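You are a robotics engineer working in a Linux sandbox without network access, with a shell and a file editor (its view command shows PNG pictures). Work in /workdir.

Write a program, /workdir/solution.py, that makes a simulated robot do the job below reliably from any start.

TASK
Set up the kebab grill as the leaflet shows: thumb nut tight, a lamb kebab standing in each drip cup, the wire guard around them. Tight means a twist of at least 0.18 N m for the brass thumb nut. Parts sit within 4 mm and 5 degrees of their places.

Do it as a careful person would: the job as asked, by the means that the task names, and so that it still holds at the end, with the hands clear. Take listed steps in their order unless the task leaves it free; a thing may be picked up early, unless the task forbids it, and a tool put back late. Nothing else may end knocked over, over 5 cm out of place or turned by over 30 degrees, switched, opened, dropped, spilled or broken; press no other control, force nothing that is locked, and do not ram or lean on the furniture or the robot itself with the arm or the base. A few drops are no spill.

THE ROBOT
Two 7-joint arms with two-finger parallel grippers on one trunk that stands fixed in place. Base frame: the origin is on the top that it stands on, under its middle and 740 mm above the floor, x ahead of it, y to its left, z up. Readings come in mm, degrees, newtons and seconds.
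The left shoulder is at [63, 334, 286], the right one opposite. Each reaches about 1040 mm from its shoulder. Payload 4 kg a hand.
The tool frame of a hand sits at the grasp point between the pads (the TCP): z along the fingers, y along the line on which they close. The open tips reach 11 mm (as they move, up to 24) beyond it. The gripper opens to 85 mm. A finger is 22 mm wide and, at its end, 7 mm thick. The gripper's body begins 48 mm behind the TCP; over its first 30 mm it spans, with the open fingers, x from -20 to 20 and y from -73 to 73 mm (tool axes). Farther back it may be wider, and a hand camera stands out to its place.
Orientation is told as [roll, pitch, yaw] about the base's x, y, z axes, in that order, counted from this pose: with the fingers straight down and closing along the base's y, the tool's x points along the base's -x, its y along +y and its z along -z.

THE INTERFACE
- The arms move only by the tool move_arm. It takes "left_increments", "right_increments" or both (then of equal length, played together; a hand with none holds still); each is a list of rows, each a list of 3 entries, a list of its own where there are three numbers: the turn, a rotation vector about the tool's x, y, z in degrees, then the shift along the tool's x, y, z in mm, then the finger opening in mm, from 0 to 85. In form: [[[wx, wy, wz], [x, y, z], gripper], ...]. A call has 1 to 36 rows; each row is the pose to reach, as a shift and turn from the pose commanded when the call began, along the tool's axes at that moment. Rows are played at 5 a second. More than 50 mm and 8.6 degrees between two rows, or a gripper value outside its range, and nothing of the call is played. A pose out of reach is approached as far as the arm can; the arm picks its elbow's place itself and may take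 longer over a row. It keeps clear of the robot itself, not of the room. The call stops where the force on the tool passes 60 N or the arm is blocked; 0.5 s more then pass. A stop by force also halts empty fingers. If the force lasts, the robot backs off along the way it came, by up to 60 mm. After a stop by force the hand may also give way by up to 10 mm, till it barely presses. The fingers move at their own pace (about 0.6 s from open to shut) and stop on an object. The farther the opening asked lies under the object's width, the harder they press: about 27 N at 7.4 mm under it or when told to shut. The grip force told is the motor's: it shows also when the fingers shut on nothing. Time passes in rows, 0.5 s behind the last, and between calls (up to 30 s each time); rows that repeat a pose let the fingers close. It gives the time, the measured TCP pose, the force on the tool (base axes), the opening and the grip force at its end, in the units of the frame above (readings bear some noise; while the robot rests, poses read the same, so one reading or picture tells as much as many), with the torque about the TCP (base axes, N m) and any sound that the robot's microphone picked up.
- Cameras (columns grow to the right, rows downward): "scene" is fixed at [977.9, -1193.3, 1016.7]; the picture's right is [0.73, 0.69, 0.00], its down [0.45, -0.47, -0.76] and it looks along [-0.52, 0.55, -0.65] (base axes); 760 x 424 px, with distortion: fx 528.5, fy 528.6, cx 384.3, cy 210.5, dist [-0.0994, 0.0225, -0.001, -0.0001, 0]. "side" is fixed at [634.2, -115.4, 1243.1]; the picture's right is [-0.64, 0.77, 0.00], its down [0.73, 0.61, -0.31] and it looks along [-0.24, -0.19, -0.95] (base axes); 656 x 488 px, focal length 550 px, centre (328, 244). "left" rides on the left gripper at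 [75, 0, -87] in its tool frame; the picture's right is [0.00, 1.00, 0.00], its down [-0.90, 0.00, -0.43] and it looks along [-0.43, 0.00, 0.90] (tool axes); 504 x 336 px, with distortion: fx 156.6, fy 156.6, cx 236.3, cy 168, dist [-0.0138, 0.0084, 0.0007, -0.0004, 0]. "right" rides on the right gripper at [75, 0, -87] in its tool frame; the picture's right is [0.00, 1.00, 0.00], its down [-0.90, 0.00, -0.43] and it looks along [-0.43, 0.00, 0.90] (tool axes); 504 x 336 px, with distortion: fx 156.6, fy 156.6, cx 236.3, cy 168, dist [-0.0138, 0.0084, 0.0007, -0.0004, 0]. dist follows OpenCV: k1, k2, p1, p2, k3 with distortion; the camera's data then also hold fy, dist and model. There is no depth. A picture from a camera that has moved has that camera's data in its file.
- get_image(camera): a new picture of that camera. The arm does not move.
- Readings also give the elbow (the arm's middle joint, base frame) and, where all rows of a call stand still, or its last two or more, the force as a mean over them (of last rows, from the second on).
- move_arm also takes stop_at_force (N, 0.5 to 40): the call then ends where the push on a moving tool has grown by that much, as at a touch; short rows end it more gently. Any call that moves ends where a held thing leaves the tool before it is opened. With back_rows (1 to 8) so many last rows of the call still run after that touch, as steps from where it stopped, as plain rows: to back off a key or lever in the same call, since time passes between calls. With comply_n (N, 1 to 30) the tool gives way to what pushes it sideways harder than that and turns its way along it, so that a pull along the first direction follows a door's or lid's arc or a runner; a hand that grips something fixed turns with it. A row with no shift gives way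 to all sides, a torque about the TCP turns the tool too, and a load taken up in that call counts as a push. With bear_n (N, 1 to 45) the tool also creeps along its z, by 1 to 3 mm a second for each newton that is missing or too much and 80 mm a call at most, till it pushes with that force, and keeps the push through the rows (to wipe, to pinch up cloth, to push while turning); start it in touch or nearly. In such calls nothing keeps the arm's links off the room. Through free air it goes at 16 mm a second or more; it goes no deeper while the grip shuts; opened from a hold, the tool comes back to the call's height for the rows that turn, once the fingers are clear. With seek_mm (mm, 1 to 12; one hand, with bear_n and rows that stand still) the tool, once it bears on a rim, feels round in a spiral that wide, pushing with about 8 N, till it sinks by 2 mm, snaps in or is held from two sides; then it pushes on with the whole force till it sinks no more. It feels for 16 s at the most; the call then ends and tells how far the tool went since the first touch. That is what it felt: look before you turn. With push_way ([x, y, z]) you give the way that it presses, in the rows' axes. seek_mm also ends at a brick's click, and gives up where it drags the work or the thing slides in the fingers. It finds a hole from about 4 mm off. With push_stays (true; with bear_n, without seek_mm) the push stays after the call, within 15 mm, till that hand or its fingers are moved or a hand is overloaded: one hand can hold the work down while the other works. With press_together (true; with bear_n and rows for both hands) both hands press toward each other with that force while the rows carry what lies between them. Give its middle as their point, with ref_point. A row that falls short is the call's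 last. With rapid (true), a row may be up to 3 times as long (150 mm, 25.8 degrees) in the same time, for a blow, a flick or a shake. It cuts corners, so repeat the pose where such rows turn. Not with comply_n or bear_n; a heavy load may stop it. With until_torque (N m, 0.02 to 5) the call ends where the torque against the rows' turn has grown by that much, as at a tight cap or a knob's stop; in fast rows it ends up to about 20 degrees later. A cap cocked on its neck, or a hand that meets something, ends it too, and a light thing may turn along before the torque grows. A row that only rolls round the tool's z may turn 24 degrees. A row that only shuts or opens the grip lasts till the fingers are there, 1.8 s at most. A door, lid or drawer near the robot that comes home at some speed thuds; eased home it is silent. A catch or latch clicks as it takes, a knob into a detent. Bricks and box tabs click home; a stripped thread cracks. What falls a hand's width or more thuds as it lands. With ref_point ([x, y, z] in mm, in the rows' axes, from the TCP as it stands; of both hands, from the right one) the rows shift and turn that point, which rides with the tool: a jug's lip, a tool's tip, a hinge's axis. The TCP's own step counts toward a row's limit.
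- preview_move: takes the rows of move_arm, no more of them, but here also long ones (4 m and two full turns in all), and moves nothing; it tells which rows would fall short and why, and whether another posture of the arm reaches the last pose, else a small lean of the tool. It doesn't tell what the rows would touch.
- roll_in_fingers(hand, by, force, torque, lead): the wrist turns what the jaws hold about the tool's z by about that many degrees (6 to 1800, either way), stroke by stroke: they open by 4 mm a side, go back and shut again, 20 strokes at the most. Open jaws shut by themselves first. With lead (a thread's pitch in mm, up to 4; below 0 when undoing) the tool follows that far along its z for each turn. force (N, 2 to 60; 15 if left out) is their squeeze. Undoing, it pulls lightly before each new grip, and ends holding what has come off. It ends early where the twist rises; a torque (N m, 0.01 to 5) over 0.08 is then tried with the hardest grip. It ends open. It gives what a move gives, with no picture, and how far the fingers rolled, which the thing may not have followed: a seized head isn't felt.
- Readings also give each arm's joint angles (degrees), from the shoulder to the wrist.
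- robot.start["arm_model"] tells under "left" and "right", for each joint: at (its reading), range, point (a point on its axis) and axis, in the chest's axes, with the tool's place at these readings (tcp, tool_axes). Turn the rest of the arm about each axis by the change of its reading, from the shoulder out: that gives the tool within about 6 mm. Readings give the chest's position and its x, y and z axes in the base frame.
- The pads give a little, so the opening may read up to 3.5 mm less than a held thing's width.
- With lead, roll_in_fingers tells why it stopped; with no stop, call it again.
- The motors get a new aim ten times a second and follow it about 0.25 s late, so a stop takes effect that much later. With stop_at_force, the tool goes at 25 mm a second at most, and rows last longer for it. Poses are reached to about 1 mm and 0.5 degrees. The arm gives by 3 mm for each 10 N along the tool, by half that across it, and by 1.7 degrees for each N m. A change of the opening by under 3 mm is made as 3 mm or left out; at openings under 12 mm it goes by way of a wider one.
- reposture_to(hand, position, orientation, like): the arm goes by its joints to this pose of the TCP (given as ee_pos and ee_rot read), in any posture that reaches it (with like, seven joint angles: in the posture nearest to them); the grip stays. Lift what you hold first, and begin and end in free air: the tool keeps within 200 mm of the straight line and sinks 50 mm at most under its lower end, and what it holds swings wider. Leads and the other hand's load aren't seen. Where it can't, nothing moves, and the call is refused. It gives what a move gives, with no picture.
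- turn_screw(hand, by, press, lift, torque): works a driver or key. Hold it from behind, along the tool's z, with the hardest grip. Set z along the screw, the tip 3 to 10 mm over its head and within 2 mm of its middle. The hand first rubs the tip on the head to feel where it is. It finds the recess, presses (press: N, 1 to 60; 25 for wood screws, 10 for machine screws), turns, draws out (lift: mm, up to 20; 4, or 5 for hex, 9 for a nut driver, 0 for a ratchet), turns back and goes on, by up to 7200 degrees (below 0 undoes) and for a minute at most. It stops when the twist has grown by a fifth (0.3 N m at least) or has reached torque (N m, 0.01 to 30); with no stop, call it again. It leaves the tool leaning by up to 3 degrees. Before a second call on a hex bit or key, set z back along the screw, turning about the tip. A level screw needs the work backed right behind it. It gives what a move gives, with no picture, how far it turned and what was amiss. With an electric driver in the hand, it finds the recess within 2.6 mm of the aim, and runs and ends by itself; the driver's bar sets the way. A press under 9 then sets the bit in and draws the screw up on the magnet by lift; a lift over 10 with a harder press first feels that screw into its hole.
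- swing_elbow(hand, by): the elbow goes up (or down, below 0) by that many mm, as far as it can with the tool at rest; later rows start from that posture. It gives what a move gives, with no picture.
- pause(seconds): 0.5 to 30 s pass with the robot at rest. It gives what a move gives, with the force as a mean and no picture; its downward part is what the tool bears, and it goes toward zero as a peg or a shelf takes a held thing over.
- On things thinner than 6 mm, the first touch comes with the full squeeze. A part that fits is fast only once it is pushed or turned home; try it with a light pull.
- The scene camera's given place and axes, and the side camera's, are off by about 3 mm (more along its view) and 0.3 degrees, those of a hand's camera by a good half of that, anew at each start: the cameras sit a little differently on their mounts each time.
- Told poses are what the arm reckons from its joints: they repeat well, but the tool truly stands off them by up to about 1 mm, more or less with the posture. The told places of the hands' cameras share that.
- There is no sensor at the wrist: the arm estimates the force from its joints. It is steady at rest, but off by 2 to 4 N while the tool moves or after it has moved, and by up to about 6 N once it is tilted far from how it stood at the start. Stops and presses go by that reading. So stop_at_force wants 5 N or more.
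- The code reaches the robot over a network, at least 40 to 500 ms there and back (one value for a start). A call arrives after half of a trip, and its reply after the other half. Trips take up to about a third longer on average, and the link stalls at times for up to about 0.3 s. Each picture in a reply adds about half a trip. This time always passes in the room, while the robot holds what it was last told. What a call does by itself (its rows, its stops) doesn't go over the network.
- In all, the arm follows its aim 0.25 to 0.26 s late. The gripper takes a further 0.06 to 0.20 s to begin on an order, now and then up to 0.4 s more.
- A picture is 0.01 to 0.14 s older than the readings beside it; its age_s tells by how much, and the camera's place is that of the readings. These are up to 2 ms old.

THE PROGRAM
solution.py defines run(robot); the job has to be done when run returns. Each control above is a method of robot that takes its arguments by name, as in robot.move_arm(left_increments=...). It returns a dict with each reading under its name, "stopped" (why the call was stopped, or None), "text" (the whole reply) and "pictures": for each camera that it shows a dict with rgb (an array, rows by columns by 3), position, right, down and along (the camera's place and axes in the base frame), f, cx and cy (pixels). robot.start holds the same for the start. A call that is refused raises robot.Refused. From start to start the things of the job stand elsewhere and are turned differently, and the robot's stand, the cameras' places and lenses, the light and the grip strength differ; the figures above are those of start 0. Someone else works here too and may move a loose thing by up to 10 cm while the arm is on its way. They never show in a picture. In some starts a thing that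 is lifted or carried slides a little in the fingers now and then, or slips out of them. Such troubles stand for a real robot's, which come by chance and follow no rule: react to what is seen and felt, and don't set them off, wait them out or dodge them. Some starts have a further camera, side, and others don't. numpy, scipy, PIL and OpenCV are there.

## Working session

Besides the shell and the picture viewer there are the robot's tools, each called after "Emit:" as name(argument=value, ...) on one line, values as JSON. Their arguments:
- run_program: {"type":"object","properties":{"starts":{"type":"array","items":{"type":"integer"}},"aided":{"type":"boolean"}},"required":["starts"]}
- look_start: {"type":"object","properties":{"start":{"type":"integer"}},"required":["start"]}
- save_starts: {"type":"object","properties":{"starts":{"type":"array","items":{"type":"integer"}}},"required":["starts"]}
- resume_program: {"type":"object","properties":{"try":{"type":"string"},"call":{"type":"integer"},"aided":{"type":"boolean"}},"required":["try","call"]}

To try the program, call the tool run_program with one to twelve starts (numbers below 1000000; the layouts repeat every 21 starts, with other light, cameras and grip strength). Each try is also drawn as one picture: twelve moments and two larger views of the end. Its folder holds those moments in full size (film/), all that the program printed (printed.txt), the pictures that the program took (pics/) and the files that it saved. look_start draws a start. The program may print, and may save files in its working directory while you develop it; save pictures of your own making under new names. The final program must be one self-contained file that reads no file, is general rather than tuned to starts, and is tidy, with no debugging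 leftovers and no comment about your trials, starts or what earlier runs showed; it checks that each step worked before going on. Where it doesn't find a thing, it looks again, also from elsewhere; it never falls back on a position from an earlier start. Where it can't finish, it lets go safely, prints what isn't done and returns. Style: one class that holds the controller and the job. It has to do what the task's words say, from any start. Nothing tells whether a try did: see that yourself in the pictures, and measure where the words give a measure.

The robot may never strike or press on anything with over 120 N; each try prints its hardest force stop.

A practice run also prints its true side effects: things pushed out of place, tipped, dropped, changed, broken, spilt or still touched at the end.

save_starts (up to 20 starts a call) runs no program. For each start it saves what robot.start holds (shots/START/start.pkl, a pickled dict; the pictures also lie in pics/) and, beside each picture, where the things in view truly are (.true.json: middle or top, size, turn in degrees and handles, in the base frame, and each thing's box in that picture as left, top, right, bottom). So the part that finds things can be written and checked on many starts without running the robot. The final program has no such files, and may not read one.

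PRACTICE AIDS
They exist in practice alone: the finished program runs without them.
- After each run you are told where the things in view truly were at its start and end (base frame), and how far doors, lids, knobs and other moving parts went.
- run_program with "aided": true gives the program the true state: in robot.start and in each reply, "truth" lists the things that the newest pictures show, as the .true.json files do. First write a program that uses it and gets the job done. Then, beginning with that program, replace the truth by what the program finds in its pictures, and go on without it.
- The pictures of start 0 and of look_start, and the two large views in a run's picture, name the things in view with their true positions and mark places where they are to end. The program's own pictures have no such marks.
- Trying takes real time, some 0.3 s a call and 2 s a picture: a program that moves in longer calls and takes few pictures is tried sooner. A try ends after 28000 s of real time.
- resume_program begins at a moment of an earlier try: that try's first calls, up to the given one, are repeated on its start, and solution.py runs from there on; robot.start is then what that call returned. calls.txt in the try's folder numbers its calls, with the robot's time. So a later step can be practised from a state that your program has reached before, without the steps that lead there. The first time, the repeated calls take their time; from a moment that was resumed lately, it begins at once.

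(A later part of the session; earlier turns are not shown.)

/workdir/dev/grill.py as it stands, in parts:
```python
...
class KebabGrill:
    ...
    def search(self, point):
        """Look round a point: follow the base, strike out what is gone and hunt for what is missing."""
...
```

View /workdir/runs/050_start201/film.png

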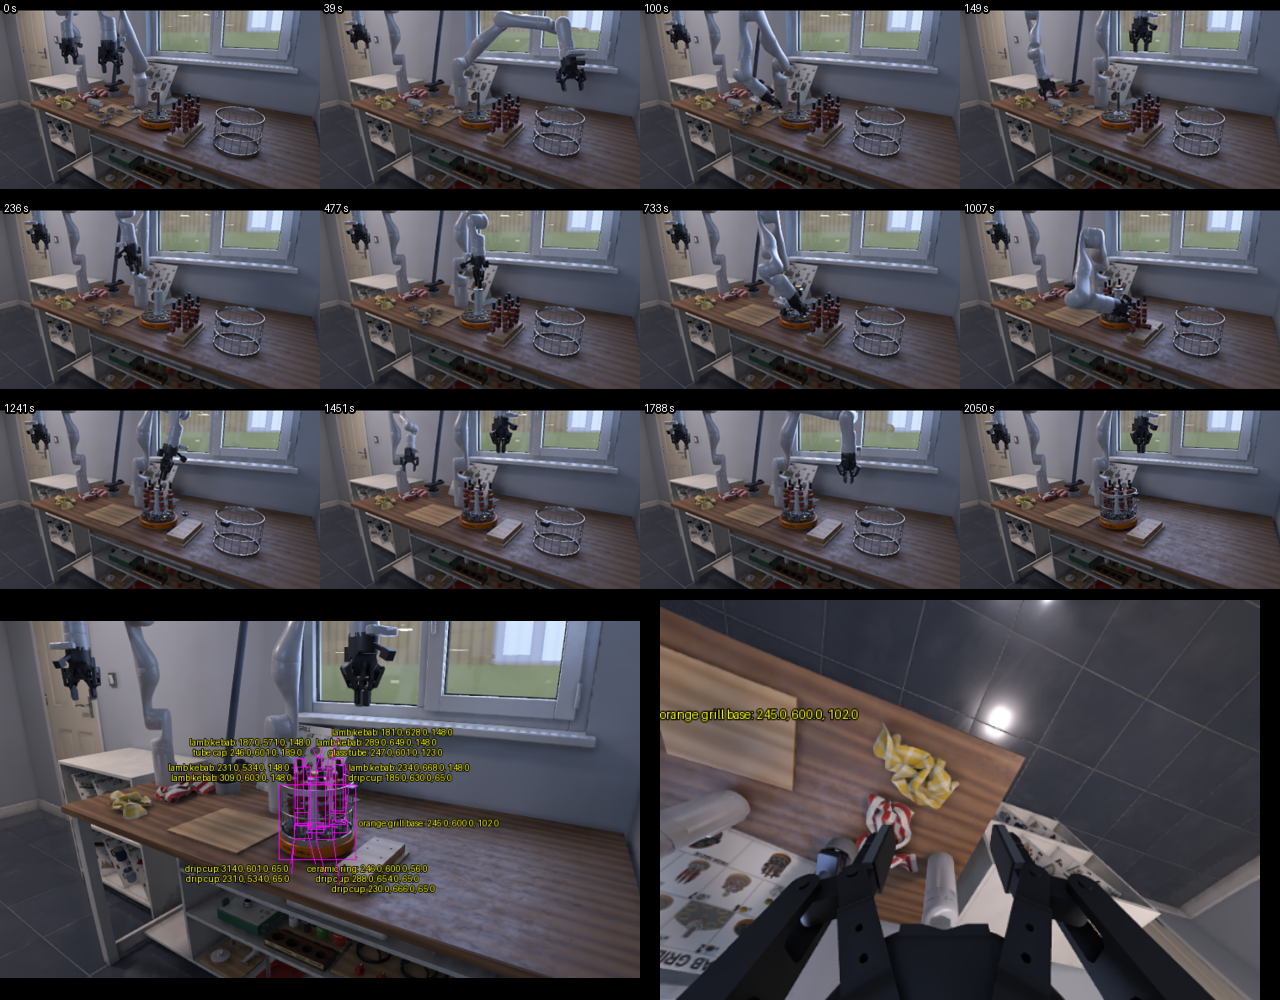

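```bash
cd /workdir/tmp; cat > t49.py <<'EOF'
import glob,sys,cv2,numpy as np
def pics(s):
    fs=sorted(glob.glob(f'/workdir/runs/050_start{s}/pics/*.png'),key=lambda s:int(s.split('/')[-1].split('_')[0]))
    return [f for f in fs if f[:-4].endswith(('left','right')) and '/000_' not in f]
def tile(s,f,w=330):
    im=cv2.imread(f); im=cv2.resize(im[0:250,70:420],(w,int(w*250/350))); cv2.putText(im,f'{s} {f.split("/")[-1][:-4]}',(3,14),0,.5,(0,255,255),1); return im
def sheet(rows,out):
    n=max(len(r) for r in rows); cv2.imwrite(out,np.vstack([np.hstack(r+[0*r[0]]*(n-len(r))) for r in rows]))
if __name__=='__main__':
    E=[(20,32),(200,43),(202,57),(203,42),(204,64),(205,39),(205,61),(208,57),(210,32),(210,73),(210,100),(211,43),(211,52),(211,131)]
    for out,EE in (('a.png',E[:7]),('b.png',E[7:])):
        sheet([[tile(s,pics(s)[i+k],300) for k in (-3,-2,-1,1,4,5)] for s,i in EE],out)
EOF
python t49.py
```

```text
(no output)
```

View /workdir/tmp/a.png

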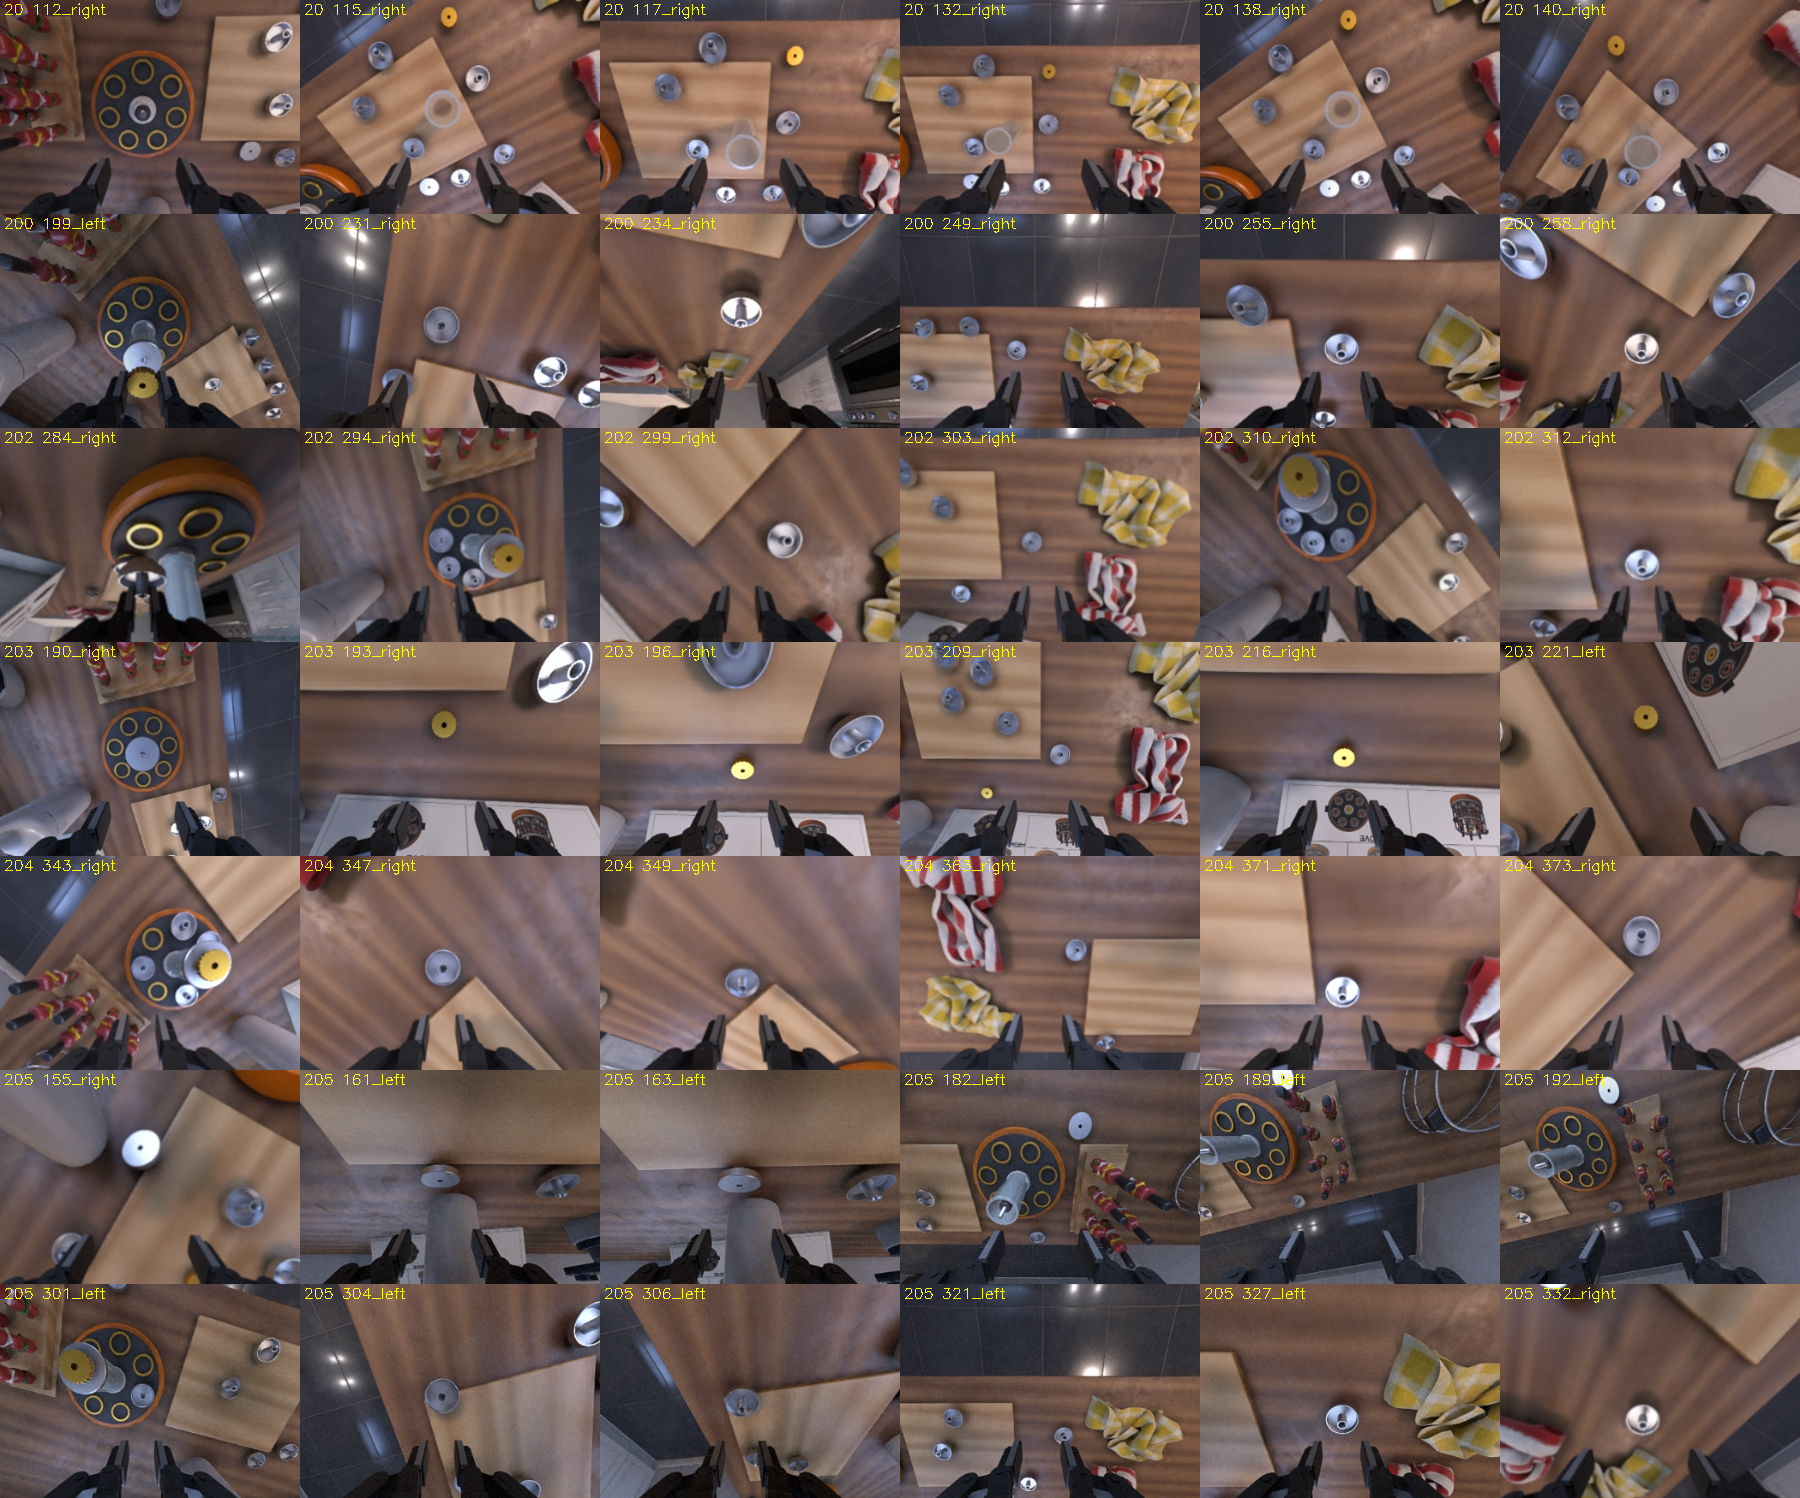

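View /workdir/tmp/b.png

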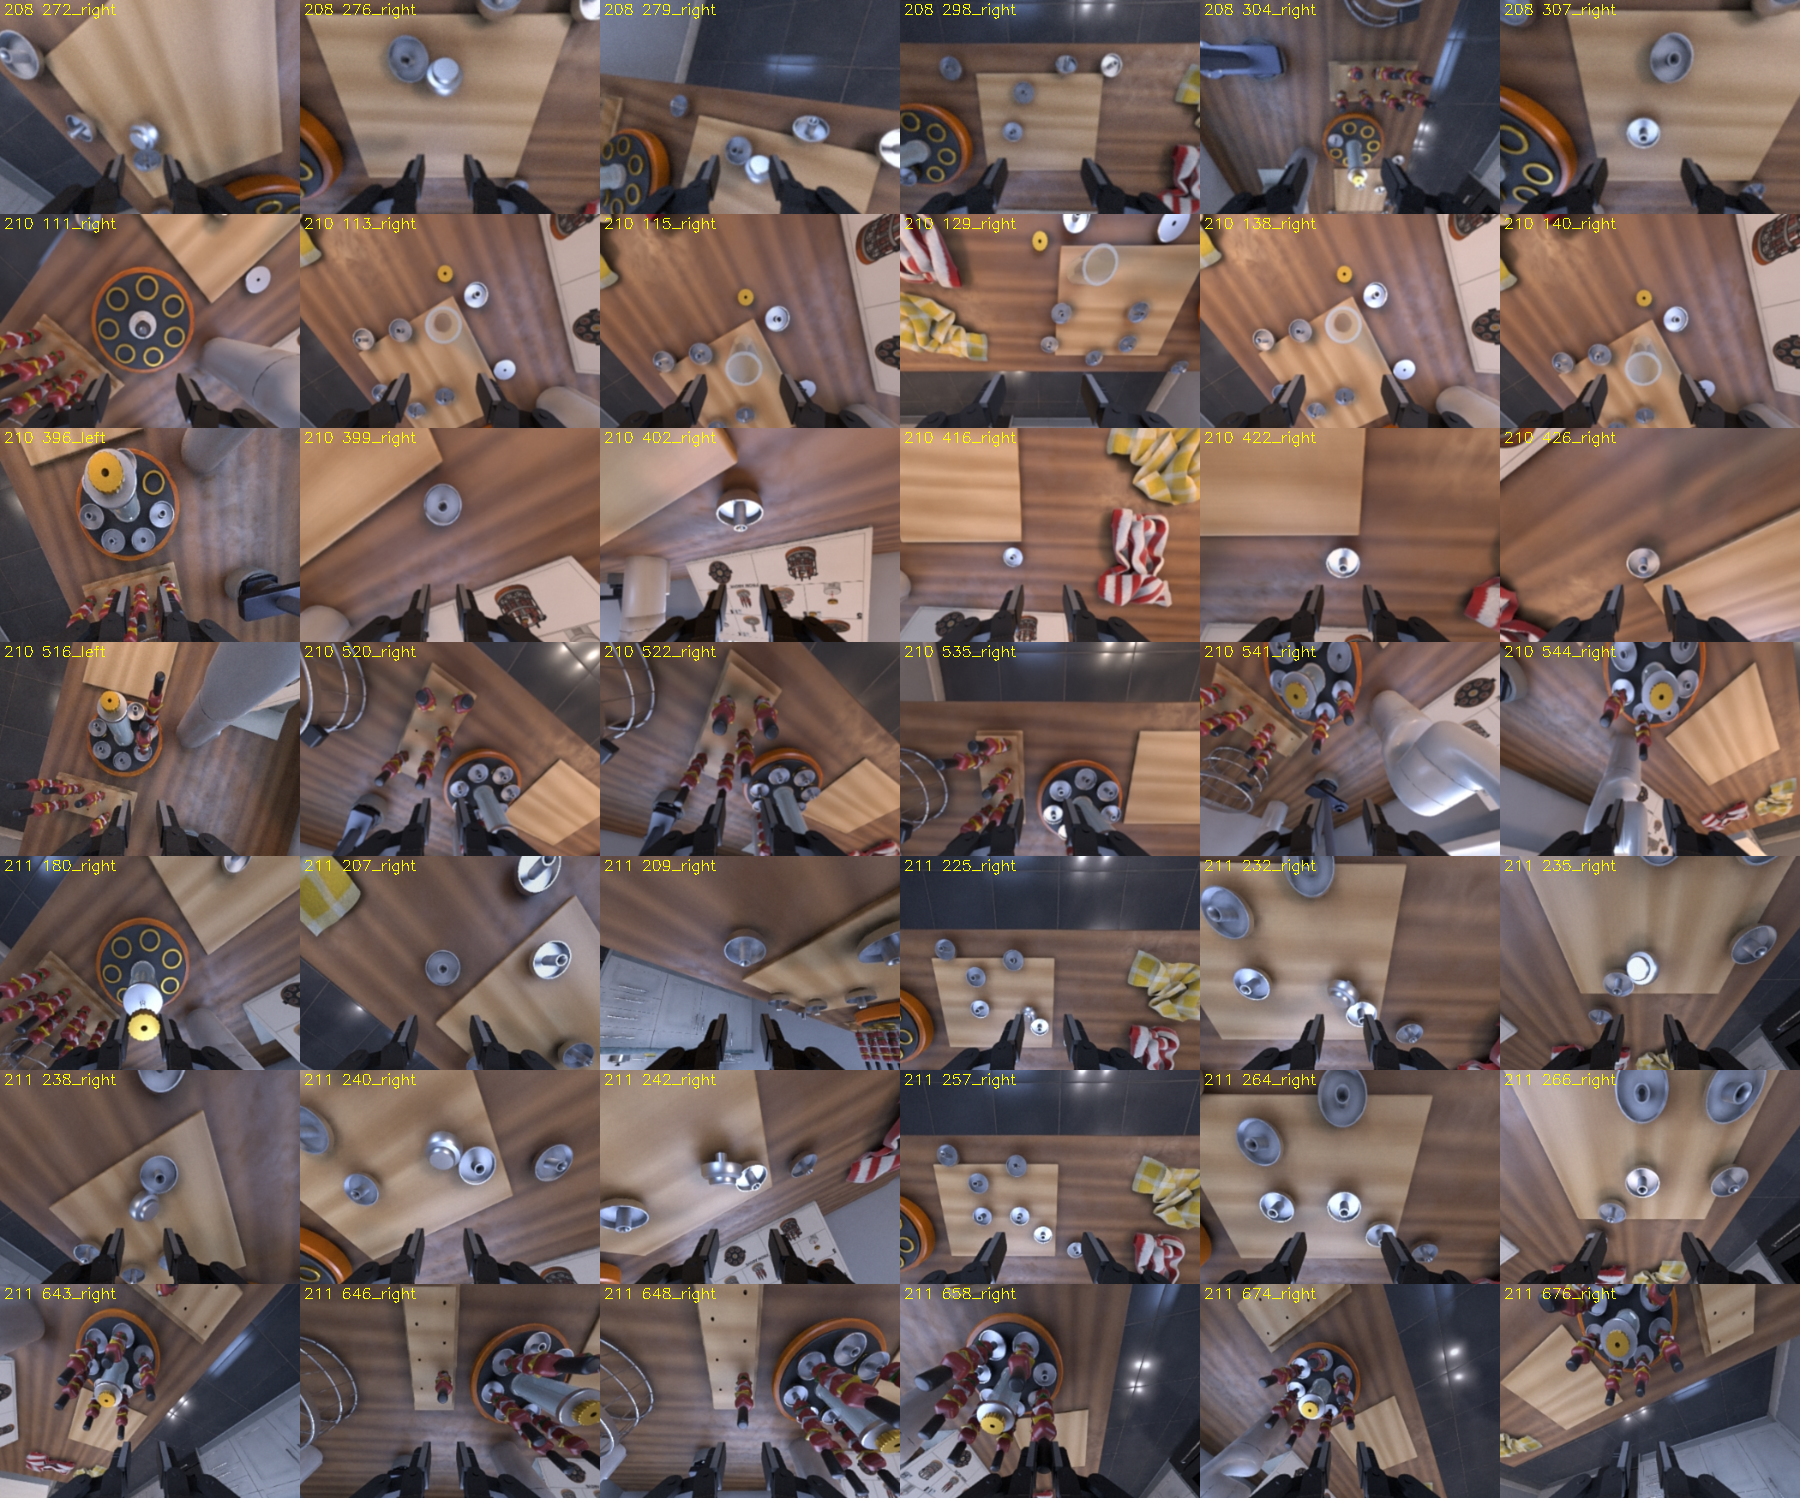

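```bash
cd /workdir && cmp solution.py dev/final_050.py && cmp solution.py runs/050_start20/solution.py && echo same && wc -l solution.py && ls -d runs/050_* && ls runs/050_start201 && cat runs/050_start201/printed.txt | tail -20 && wc -l runs/050_start201/calls.txt && ls runs/050_start201/pics | wc -l
```

```text
same
2166 solution.py
runs/050_start20
runs/050_start200
runs/050_start201
runs/050_start202
runs/050_start203
runs/050_start204
runs/050_start205
runs/050_start206
runs/050_start207
runs/050_start208
runs/050_start210
runs/050_start211
calls.txt
film
film.png
pics
printed.txt
solution.py
1083 runs/050_start201/calls.txt
580
```

```bash
cd /workdir && head -5 runs/050_start201/calls.txt | cut -c1-200; echo ...; grep -n "" runs/050_start201/calls.txt | awk 'NR>300' | cut -c1-110 | awk 'NR%6==0' | head -120
```

```text
1 1.2 s move_arm
2 2.1 s move_arm
3 5.8 s move_arm
4 8.3 s move_arm
5 11.6 s move_arm
...
306:306 673.8 s move_arm
312:312 680.8 s move_arm
318:318 691.7 s move_arm
324:324 699.8 s move_arm
330:330 713.1 s move_arm
336:336 723.8 s move_arm
342:342 728.8 s move_arm
348:348 738.7 s get_image
354:354 746.9 s move_arm
360:360 756.5 s get_image
366:366 762.6 s move_arm
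372:372 774.3 s move_arm
378:378 784.9 s move_arm
384:384 792.4 s move_arm
390:390 803.4 s move_arm
396:396 810.3 s move_arm
402:402 820.6 s move_arm
408:408 830.5 s move_arm
414:414 836.8 s move_arm
420:420 850.7 s move_arm
426:426 860.0 s move_arm
432:432 867.3 s get_image
438:438 881.6 s move_arm
444:444 888.0 s move_arm
450:450 897.8 s move_arm
456:456 903.2 s move_arm
462:462 919.9 s move_arm
468:468 928.1 s get_image
474:474 946.0 s get_image
480:480 956.3 s move_arm
486:486 965.8 s move_arm
492:492 972.7 s move_arm
498:498 977.9 s move_arm
504:504 990.3 s move_arm
510:510 1007.3 s move_arm
516:516 1015.7 s move_arm
522:522 1028.4 s move_arm
528:528 1036.8 s move_arm
534:534 1044.0 s move_arm
540:540 1054.1 s move_arm
546:546 1064.2 s get_image
552:552 1077.6 s get_image
558:558 1085.8 s get_image
564:564 1098.2 s move_arm
570:570 1109.0 s move_arm
576:576 1119.5 s move_arm
582:582 1126.9 s move_arm
588:588 1133.9 s move_arm
594:594 1141.1 s move_arm
600:600 1152.2 s move_arm
606:606 1160.4 s get_image
612:612 1172.5 s get_image
618:618 1180.2 s move_arm
624:624 1189.2 s move_arm
630:630 1200.2 s move_arm
636:636 1210.0 s move_arm
642:642 1216.6 s move_arm
648:648 1224.1 s get_image
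654:654 1235.4 s move_arm
660:660 1242.7 s get_image
666:666 1254.7 s get_image
672:672 1260.0 s get_image
678:678 1271.0 s get_image
684:684 1280.5 s get_image
690:690 1290.6 s get_image
696:696 1304.1 s move_arm
702:702 1312.4 s get_image
708:708 1333.9 s move_arm
714:714 1341.5 s get_image
720:720 1355.0 s move_arm
726:726 1362.0 s move_arm
732:732 1371.0 s move_arm
738:738 1379.2 s move_arm
744:744 1391.5 s move_arm
750:750 1397.6 s get_image
756:756 1407.2 s get_image
762:762 1420.4 s move_arm
768:768 1441.2 s move_arm
774:774 1450.8 s get_image
780:780 1464.6 s get_image
786:786 1483.7 s move_arm
792:792 1490.1 s get_image
798:798 1499.5 s get_image
804:804 1508.9 s get_image
810:810 1522.0 s move_arm
816:816 1529.1 s move_arm
822:822 1539.3 s move_arm
828:828 1544.4 s get_image
834:834 1553.6 s get_image
840:840 1567.3 s move_arm
846:846 1572.5 s move_arm
852:852 1590.1 s move_arm
858:858 1602.0 s get_image
864:864 1618.0 s move_arm
870:870 1633.2 s move_arm
876:876 1648.5 s move_arm
882:882 1658.1 s move_arm
888:888 1672.8 s get_image
894:894 1691.4 s swing_elbow
900:900 1703.3 s move_arm
906:906 1712.1 s move_arm
912:912 1725.1 s get_image
918:918 1736.6 s move_arm
924:924 1747.7 s swing_elbow
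930:930 1762.8 s move_arm
936:936 1777.8 s move_arm
942:942 1787.7 s get_image
948:948 1795.5 s get_image
954:954 1810.4 s get_image
960:960 1822.9 s move_arm
966:966 1831.6 s move_arm
972:972 1843.2 s move_arm
978:978 1859.9 s get_image
984:984 1867.8 s move_arm
990:990 1879.2 s move_arm
996:996 1894.3 s move_arm
1002:1002 1905.4 s move_arm
1008:1008 1911.5 s move_arm
1014:1014 1922.1 s move_arm
1020:1020 1936.8 s move_arm
```

```bash
cd /workdir && ls runs/050_start201/pics | sed -n '1,6p;300,330p' ; ls runs/050_start201/pics | sed 's/.*_//' | sort | uniq -c; ls runs/050_start201/film; for d in runs/050_start*; do echo $d $(tail -1 $d/calls.txt); done
```

```text
000_left.json
000_left.png
000_right.json
000_right.png
000_scene.json
000_scene.png
540_left.png
542_left.json
542_left.png
544_left.json
544_left.png
546_left.json
546_left.png
548_left.json
548_left.png
550_left.json
550_left.png
552_left.json
552_left.png
554_left.json
554_left.png
559_left.json
559_left.png
566_left.json
566_left.png
575_left.json
575_left.png
577_left.json
577_left.png
579_left.json
579_left.png
581_left.json
581_left.png
583_left.json
583_left.png
585_left.json
585_left.png
    274 left.json
    274 left.png
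     14 right.json
     14 right.png
      1 scene.json
      1 scene.png
      1 side.json
      1 side.png
00_0s.png
01_39s.png
02_100s.png
03_149s.png
04_236s.png
05_477s.png
06_733s.png
07_1007s.png
08_1241s.png
09_1451s.png
10_1788s.png
11_2050s.png
runs/050_start20 638 1283.7 s swing_elbow
runs/050_start200 664 1352.2 s move_arm
runs/050_start201 1083 2050.0 s move_arm
runs/050_start202 636 1202.0 s move_arm
runs/050_start203 669 1332.5 s swing_elbow
runs/050_start204 626 1275.7 s move_arm
runs/050_start205 701 1506.4 s move_arm
runs/050_start206 638 1234.9 s move_arm
runs/050_start207 640 1324.7 s swing_elbow
runs/050_start208 693 1422.1 s move_arm
runs/050_start210 697 1387.8 s move_arm
runs/050_start211 675 1270.8 s move_arm
```

View /workdir/runs/050_start201/film.png

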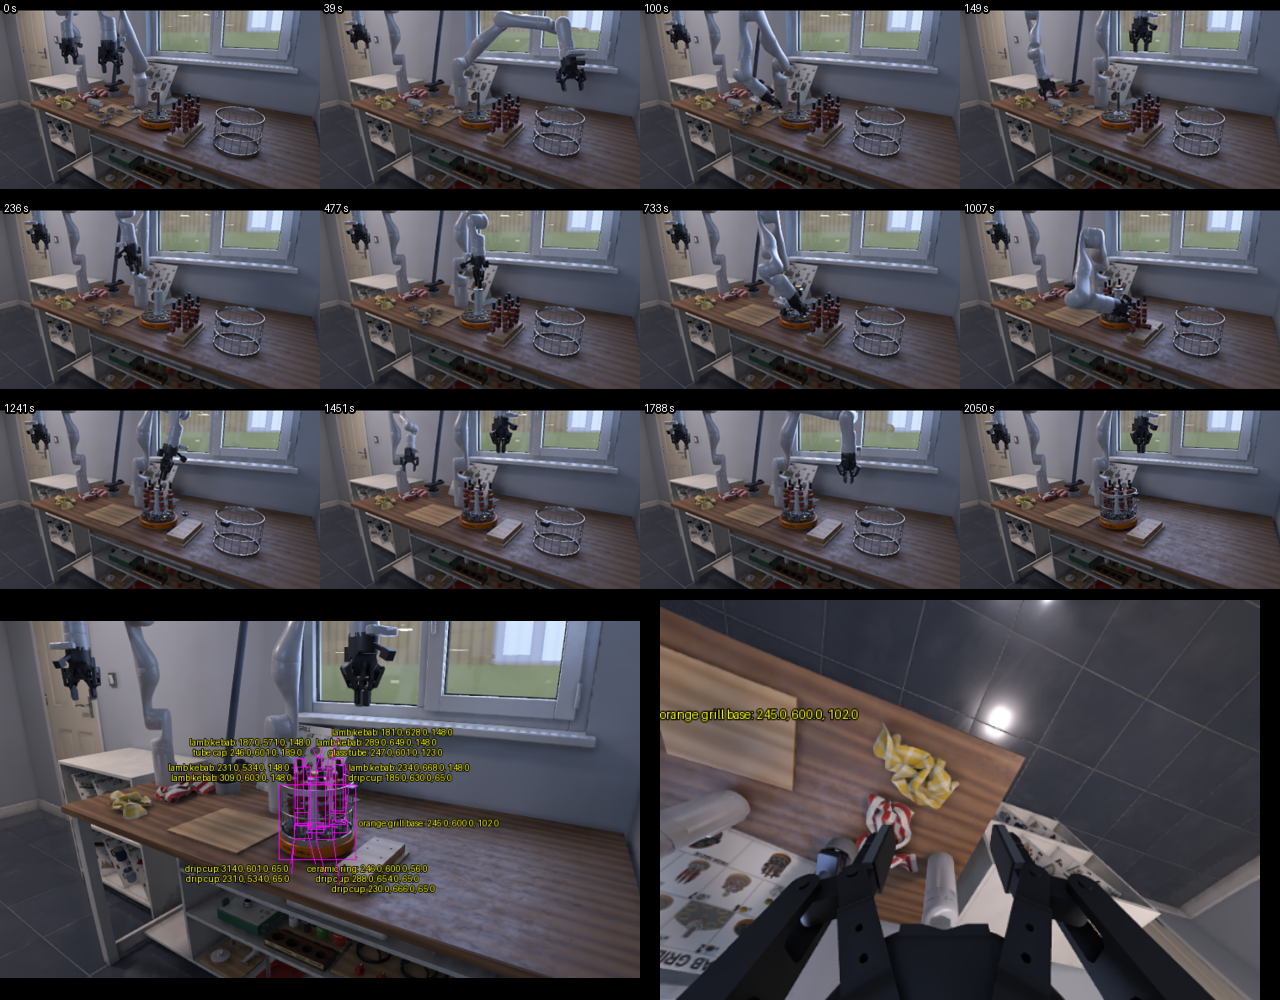

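```bash
cd /workdir && cat > /tmp/sheet201.py <<'E'
import glob,re,cv2,numpy as np
d='runs/050_start201/'
t={int(l.split()[0]):float(l.split()[1]) for l in open(d+'calls.txt')}
fs=sorted((int(re.search(r'(\d+)_',f.split('/')[-1]).group(1)),f) for f in glob.glob(d+'pics/*.png'))
def sheet(sel,name,cols=5,w=336):
    ims=[]
    for n,f in sel:
        im=cv2.resize(cv2.imread(f),(w,w*2//3))
        cv2.putText(im,f"{n} {t.get(n,0):.0f}s {f.split('_')[-1][0]}",(4,16),0,0.55,(0,255,255),2)
        ims.append(im)
    while len(ims)%cols: ims.append(np.zeros_like(ims[0]))
    cv2.imwrite(name,np.vstack([np.hstack(ims[i:i+cols]) for i in range(0,len(ims),cols)]))
a=[x for x in fs if 590<=x[0]<=690]
b=[x for x in fs if x[0]>930]
print(len(a),len(b))
sheet(a[:35],'/tmp/s201a.png')
sheet(b[-35:],'/tmp/s201b.png')
E
python3 /tmp/sheet201.py
```

```text
25 61
```

View /tmp/s201a.png

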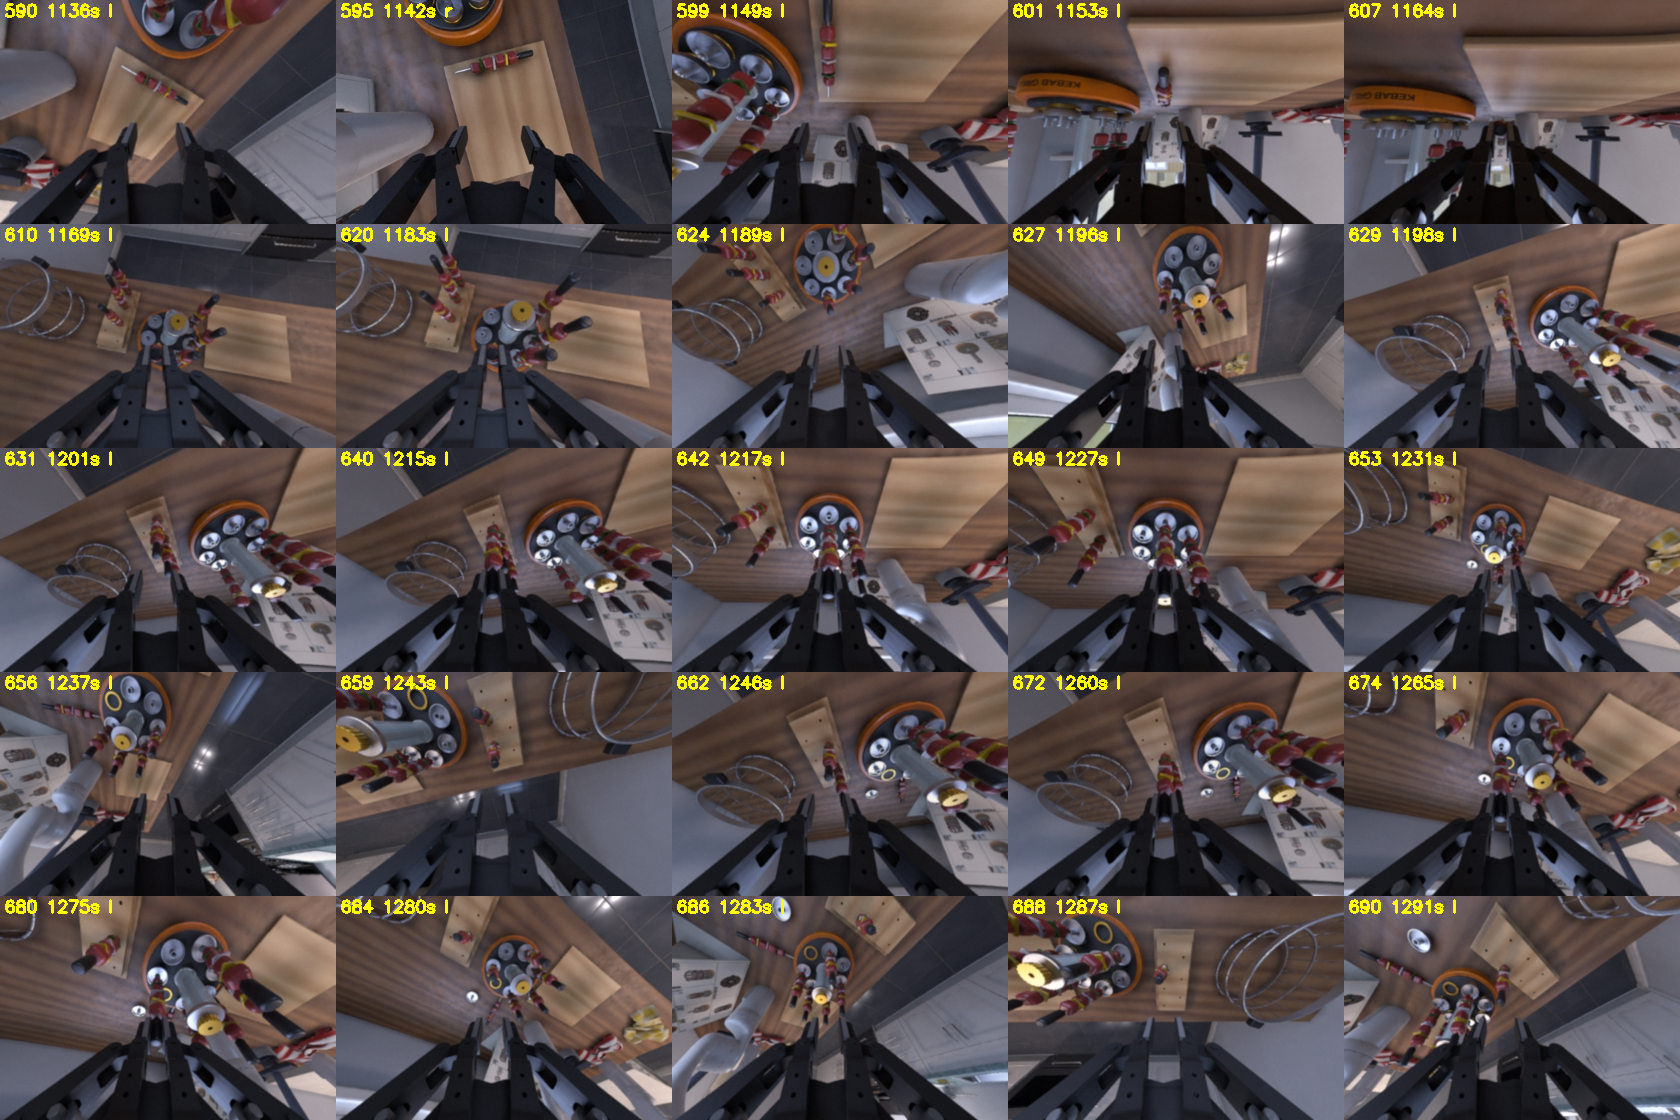

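View /tmp/s201b.png

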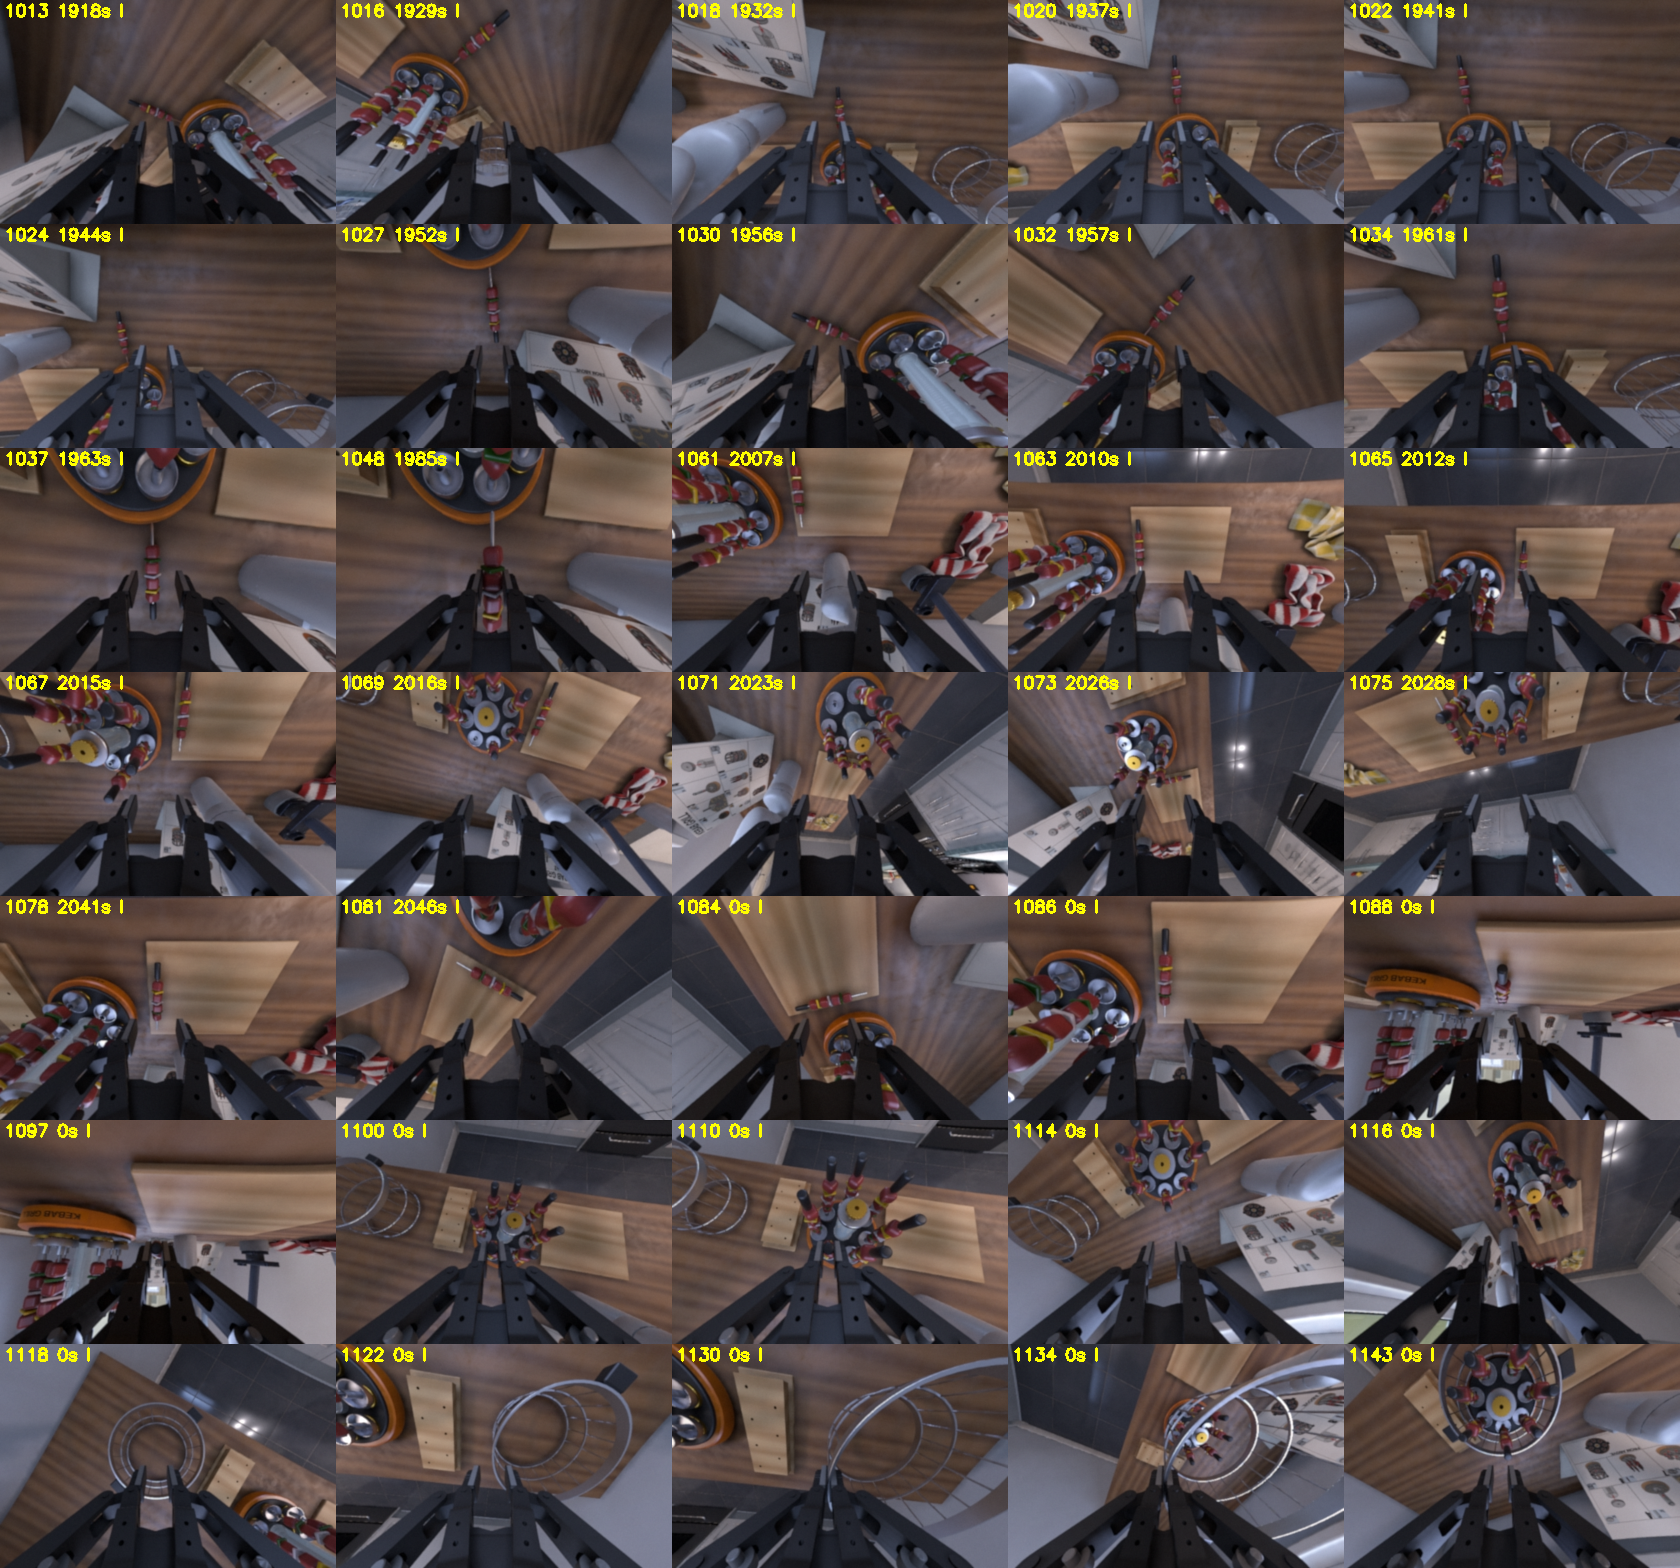

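View /workdir/runs/050_start201/film/08_1241s.png

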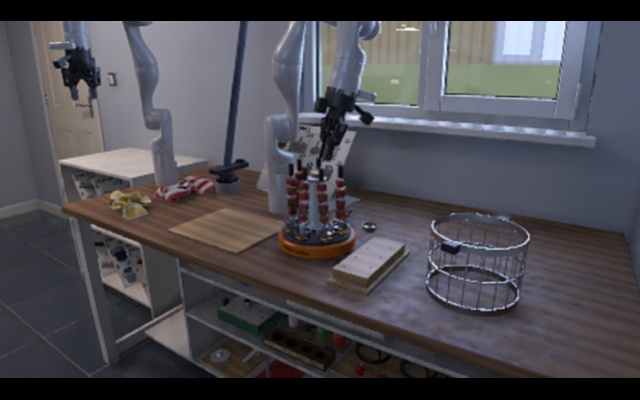

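```bash
cd /workdir && cat > /tmp/sheet2.py <<'E'
import glob,re,cv2,numpy as np
def pics(d):
    return sorted((int(re.search(r'(\d+)_',f.split('/')[-1]).group(1)),f) for f in glob.glob(d+'/pics/*.png'))
def sheet(sel,name,cols=5,w=336):
    ims=[]
    for n,f in sel:
        im=cv2.resize(cv2.imread(f),(w,w*2//3))
        cv2.putText(im,f"{f.split('/')[1][9:]}:{n}",(4,16),0,0.55,(0,255,255),2)
        ims.append(im)
    while len(ims)%cols: ims.append(np.zeros_like(ims[0]))
    cv2.imwrite(name,np.vstack([np.hstack(ims[i:i+cols]) for i in range(0,len(ims),cols)]))
fs=pics('runs/050_start201')
sheet([x for x in fs if 425<=x[0]<=540][:35],'/tmp/s201c.png')
last=[]
for d in sorted(glob.glob('runs/050_start*')):
    p=pics(d); print(d,len(p),p[-1][0], repr(open(d+'/printed.txt').read()[:80]))
    last.append(p[-1])
sheet(last,'/tmp/slast.png',cols=3,w=504)
E
python3 /tmp/sheet2.py; grep -n "def " solution.py | grep -i -E "kebab|fall|lying|flat|lay" 
```

```text
runs/050_start20 142 690 ''
runs/050_start200 141 715 ''
runs/050_start201 290 1143 ''
runs/050_start202 149 687 ''
runs/050_start203 144 722 ''
runs/050_start204 143 679 ''
runs/050_start205 157 759 ''
runs/050_start206 136 689 ''
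runs/050_start207 133 691 ''
runs/050_start208 151 746 ''
runs/050_start210 154 749 ''
runs/050_start211 156 727 ''
153:    def flat(angle):
411:    def play(self, hand, poses, **options):
757:    def relay(self, part, goals):
1267:    def kebab_score(self, view, poses):
1274:    def find_kebabs(self, views, grid):
1295:    def fit_rack(self, kebabs):
1335:    def find_lying_guard(self, views, grid):
1412:    def lying(self, kind, middles, axes):
1545:    def view_rack(self, kebabs):
1555:    def in_rack(self, kebabs):
1837:    def kebab_hulls(self):
1871:    def refit_kebab(self, part, view):
1953:    def spear(self, hand, kebab, goal):
```

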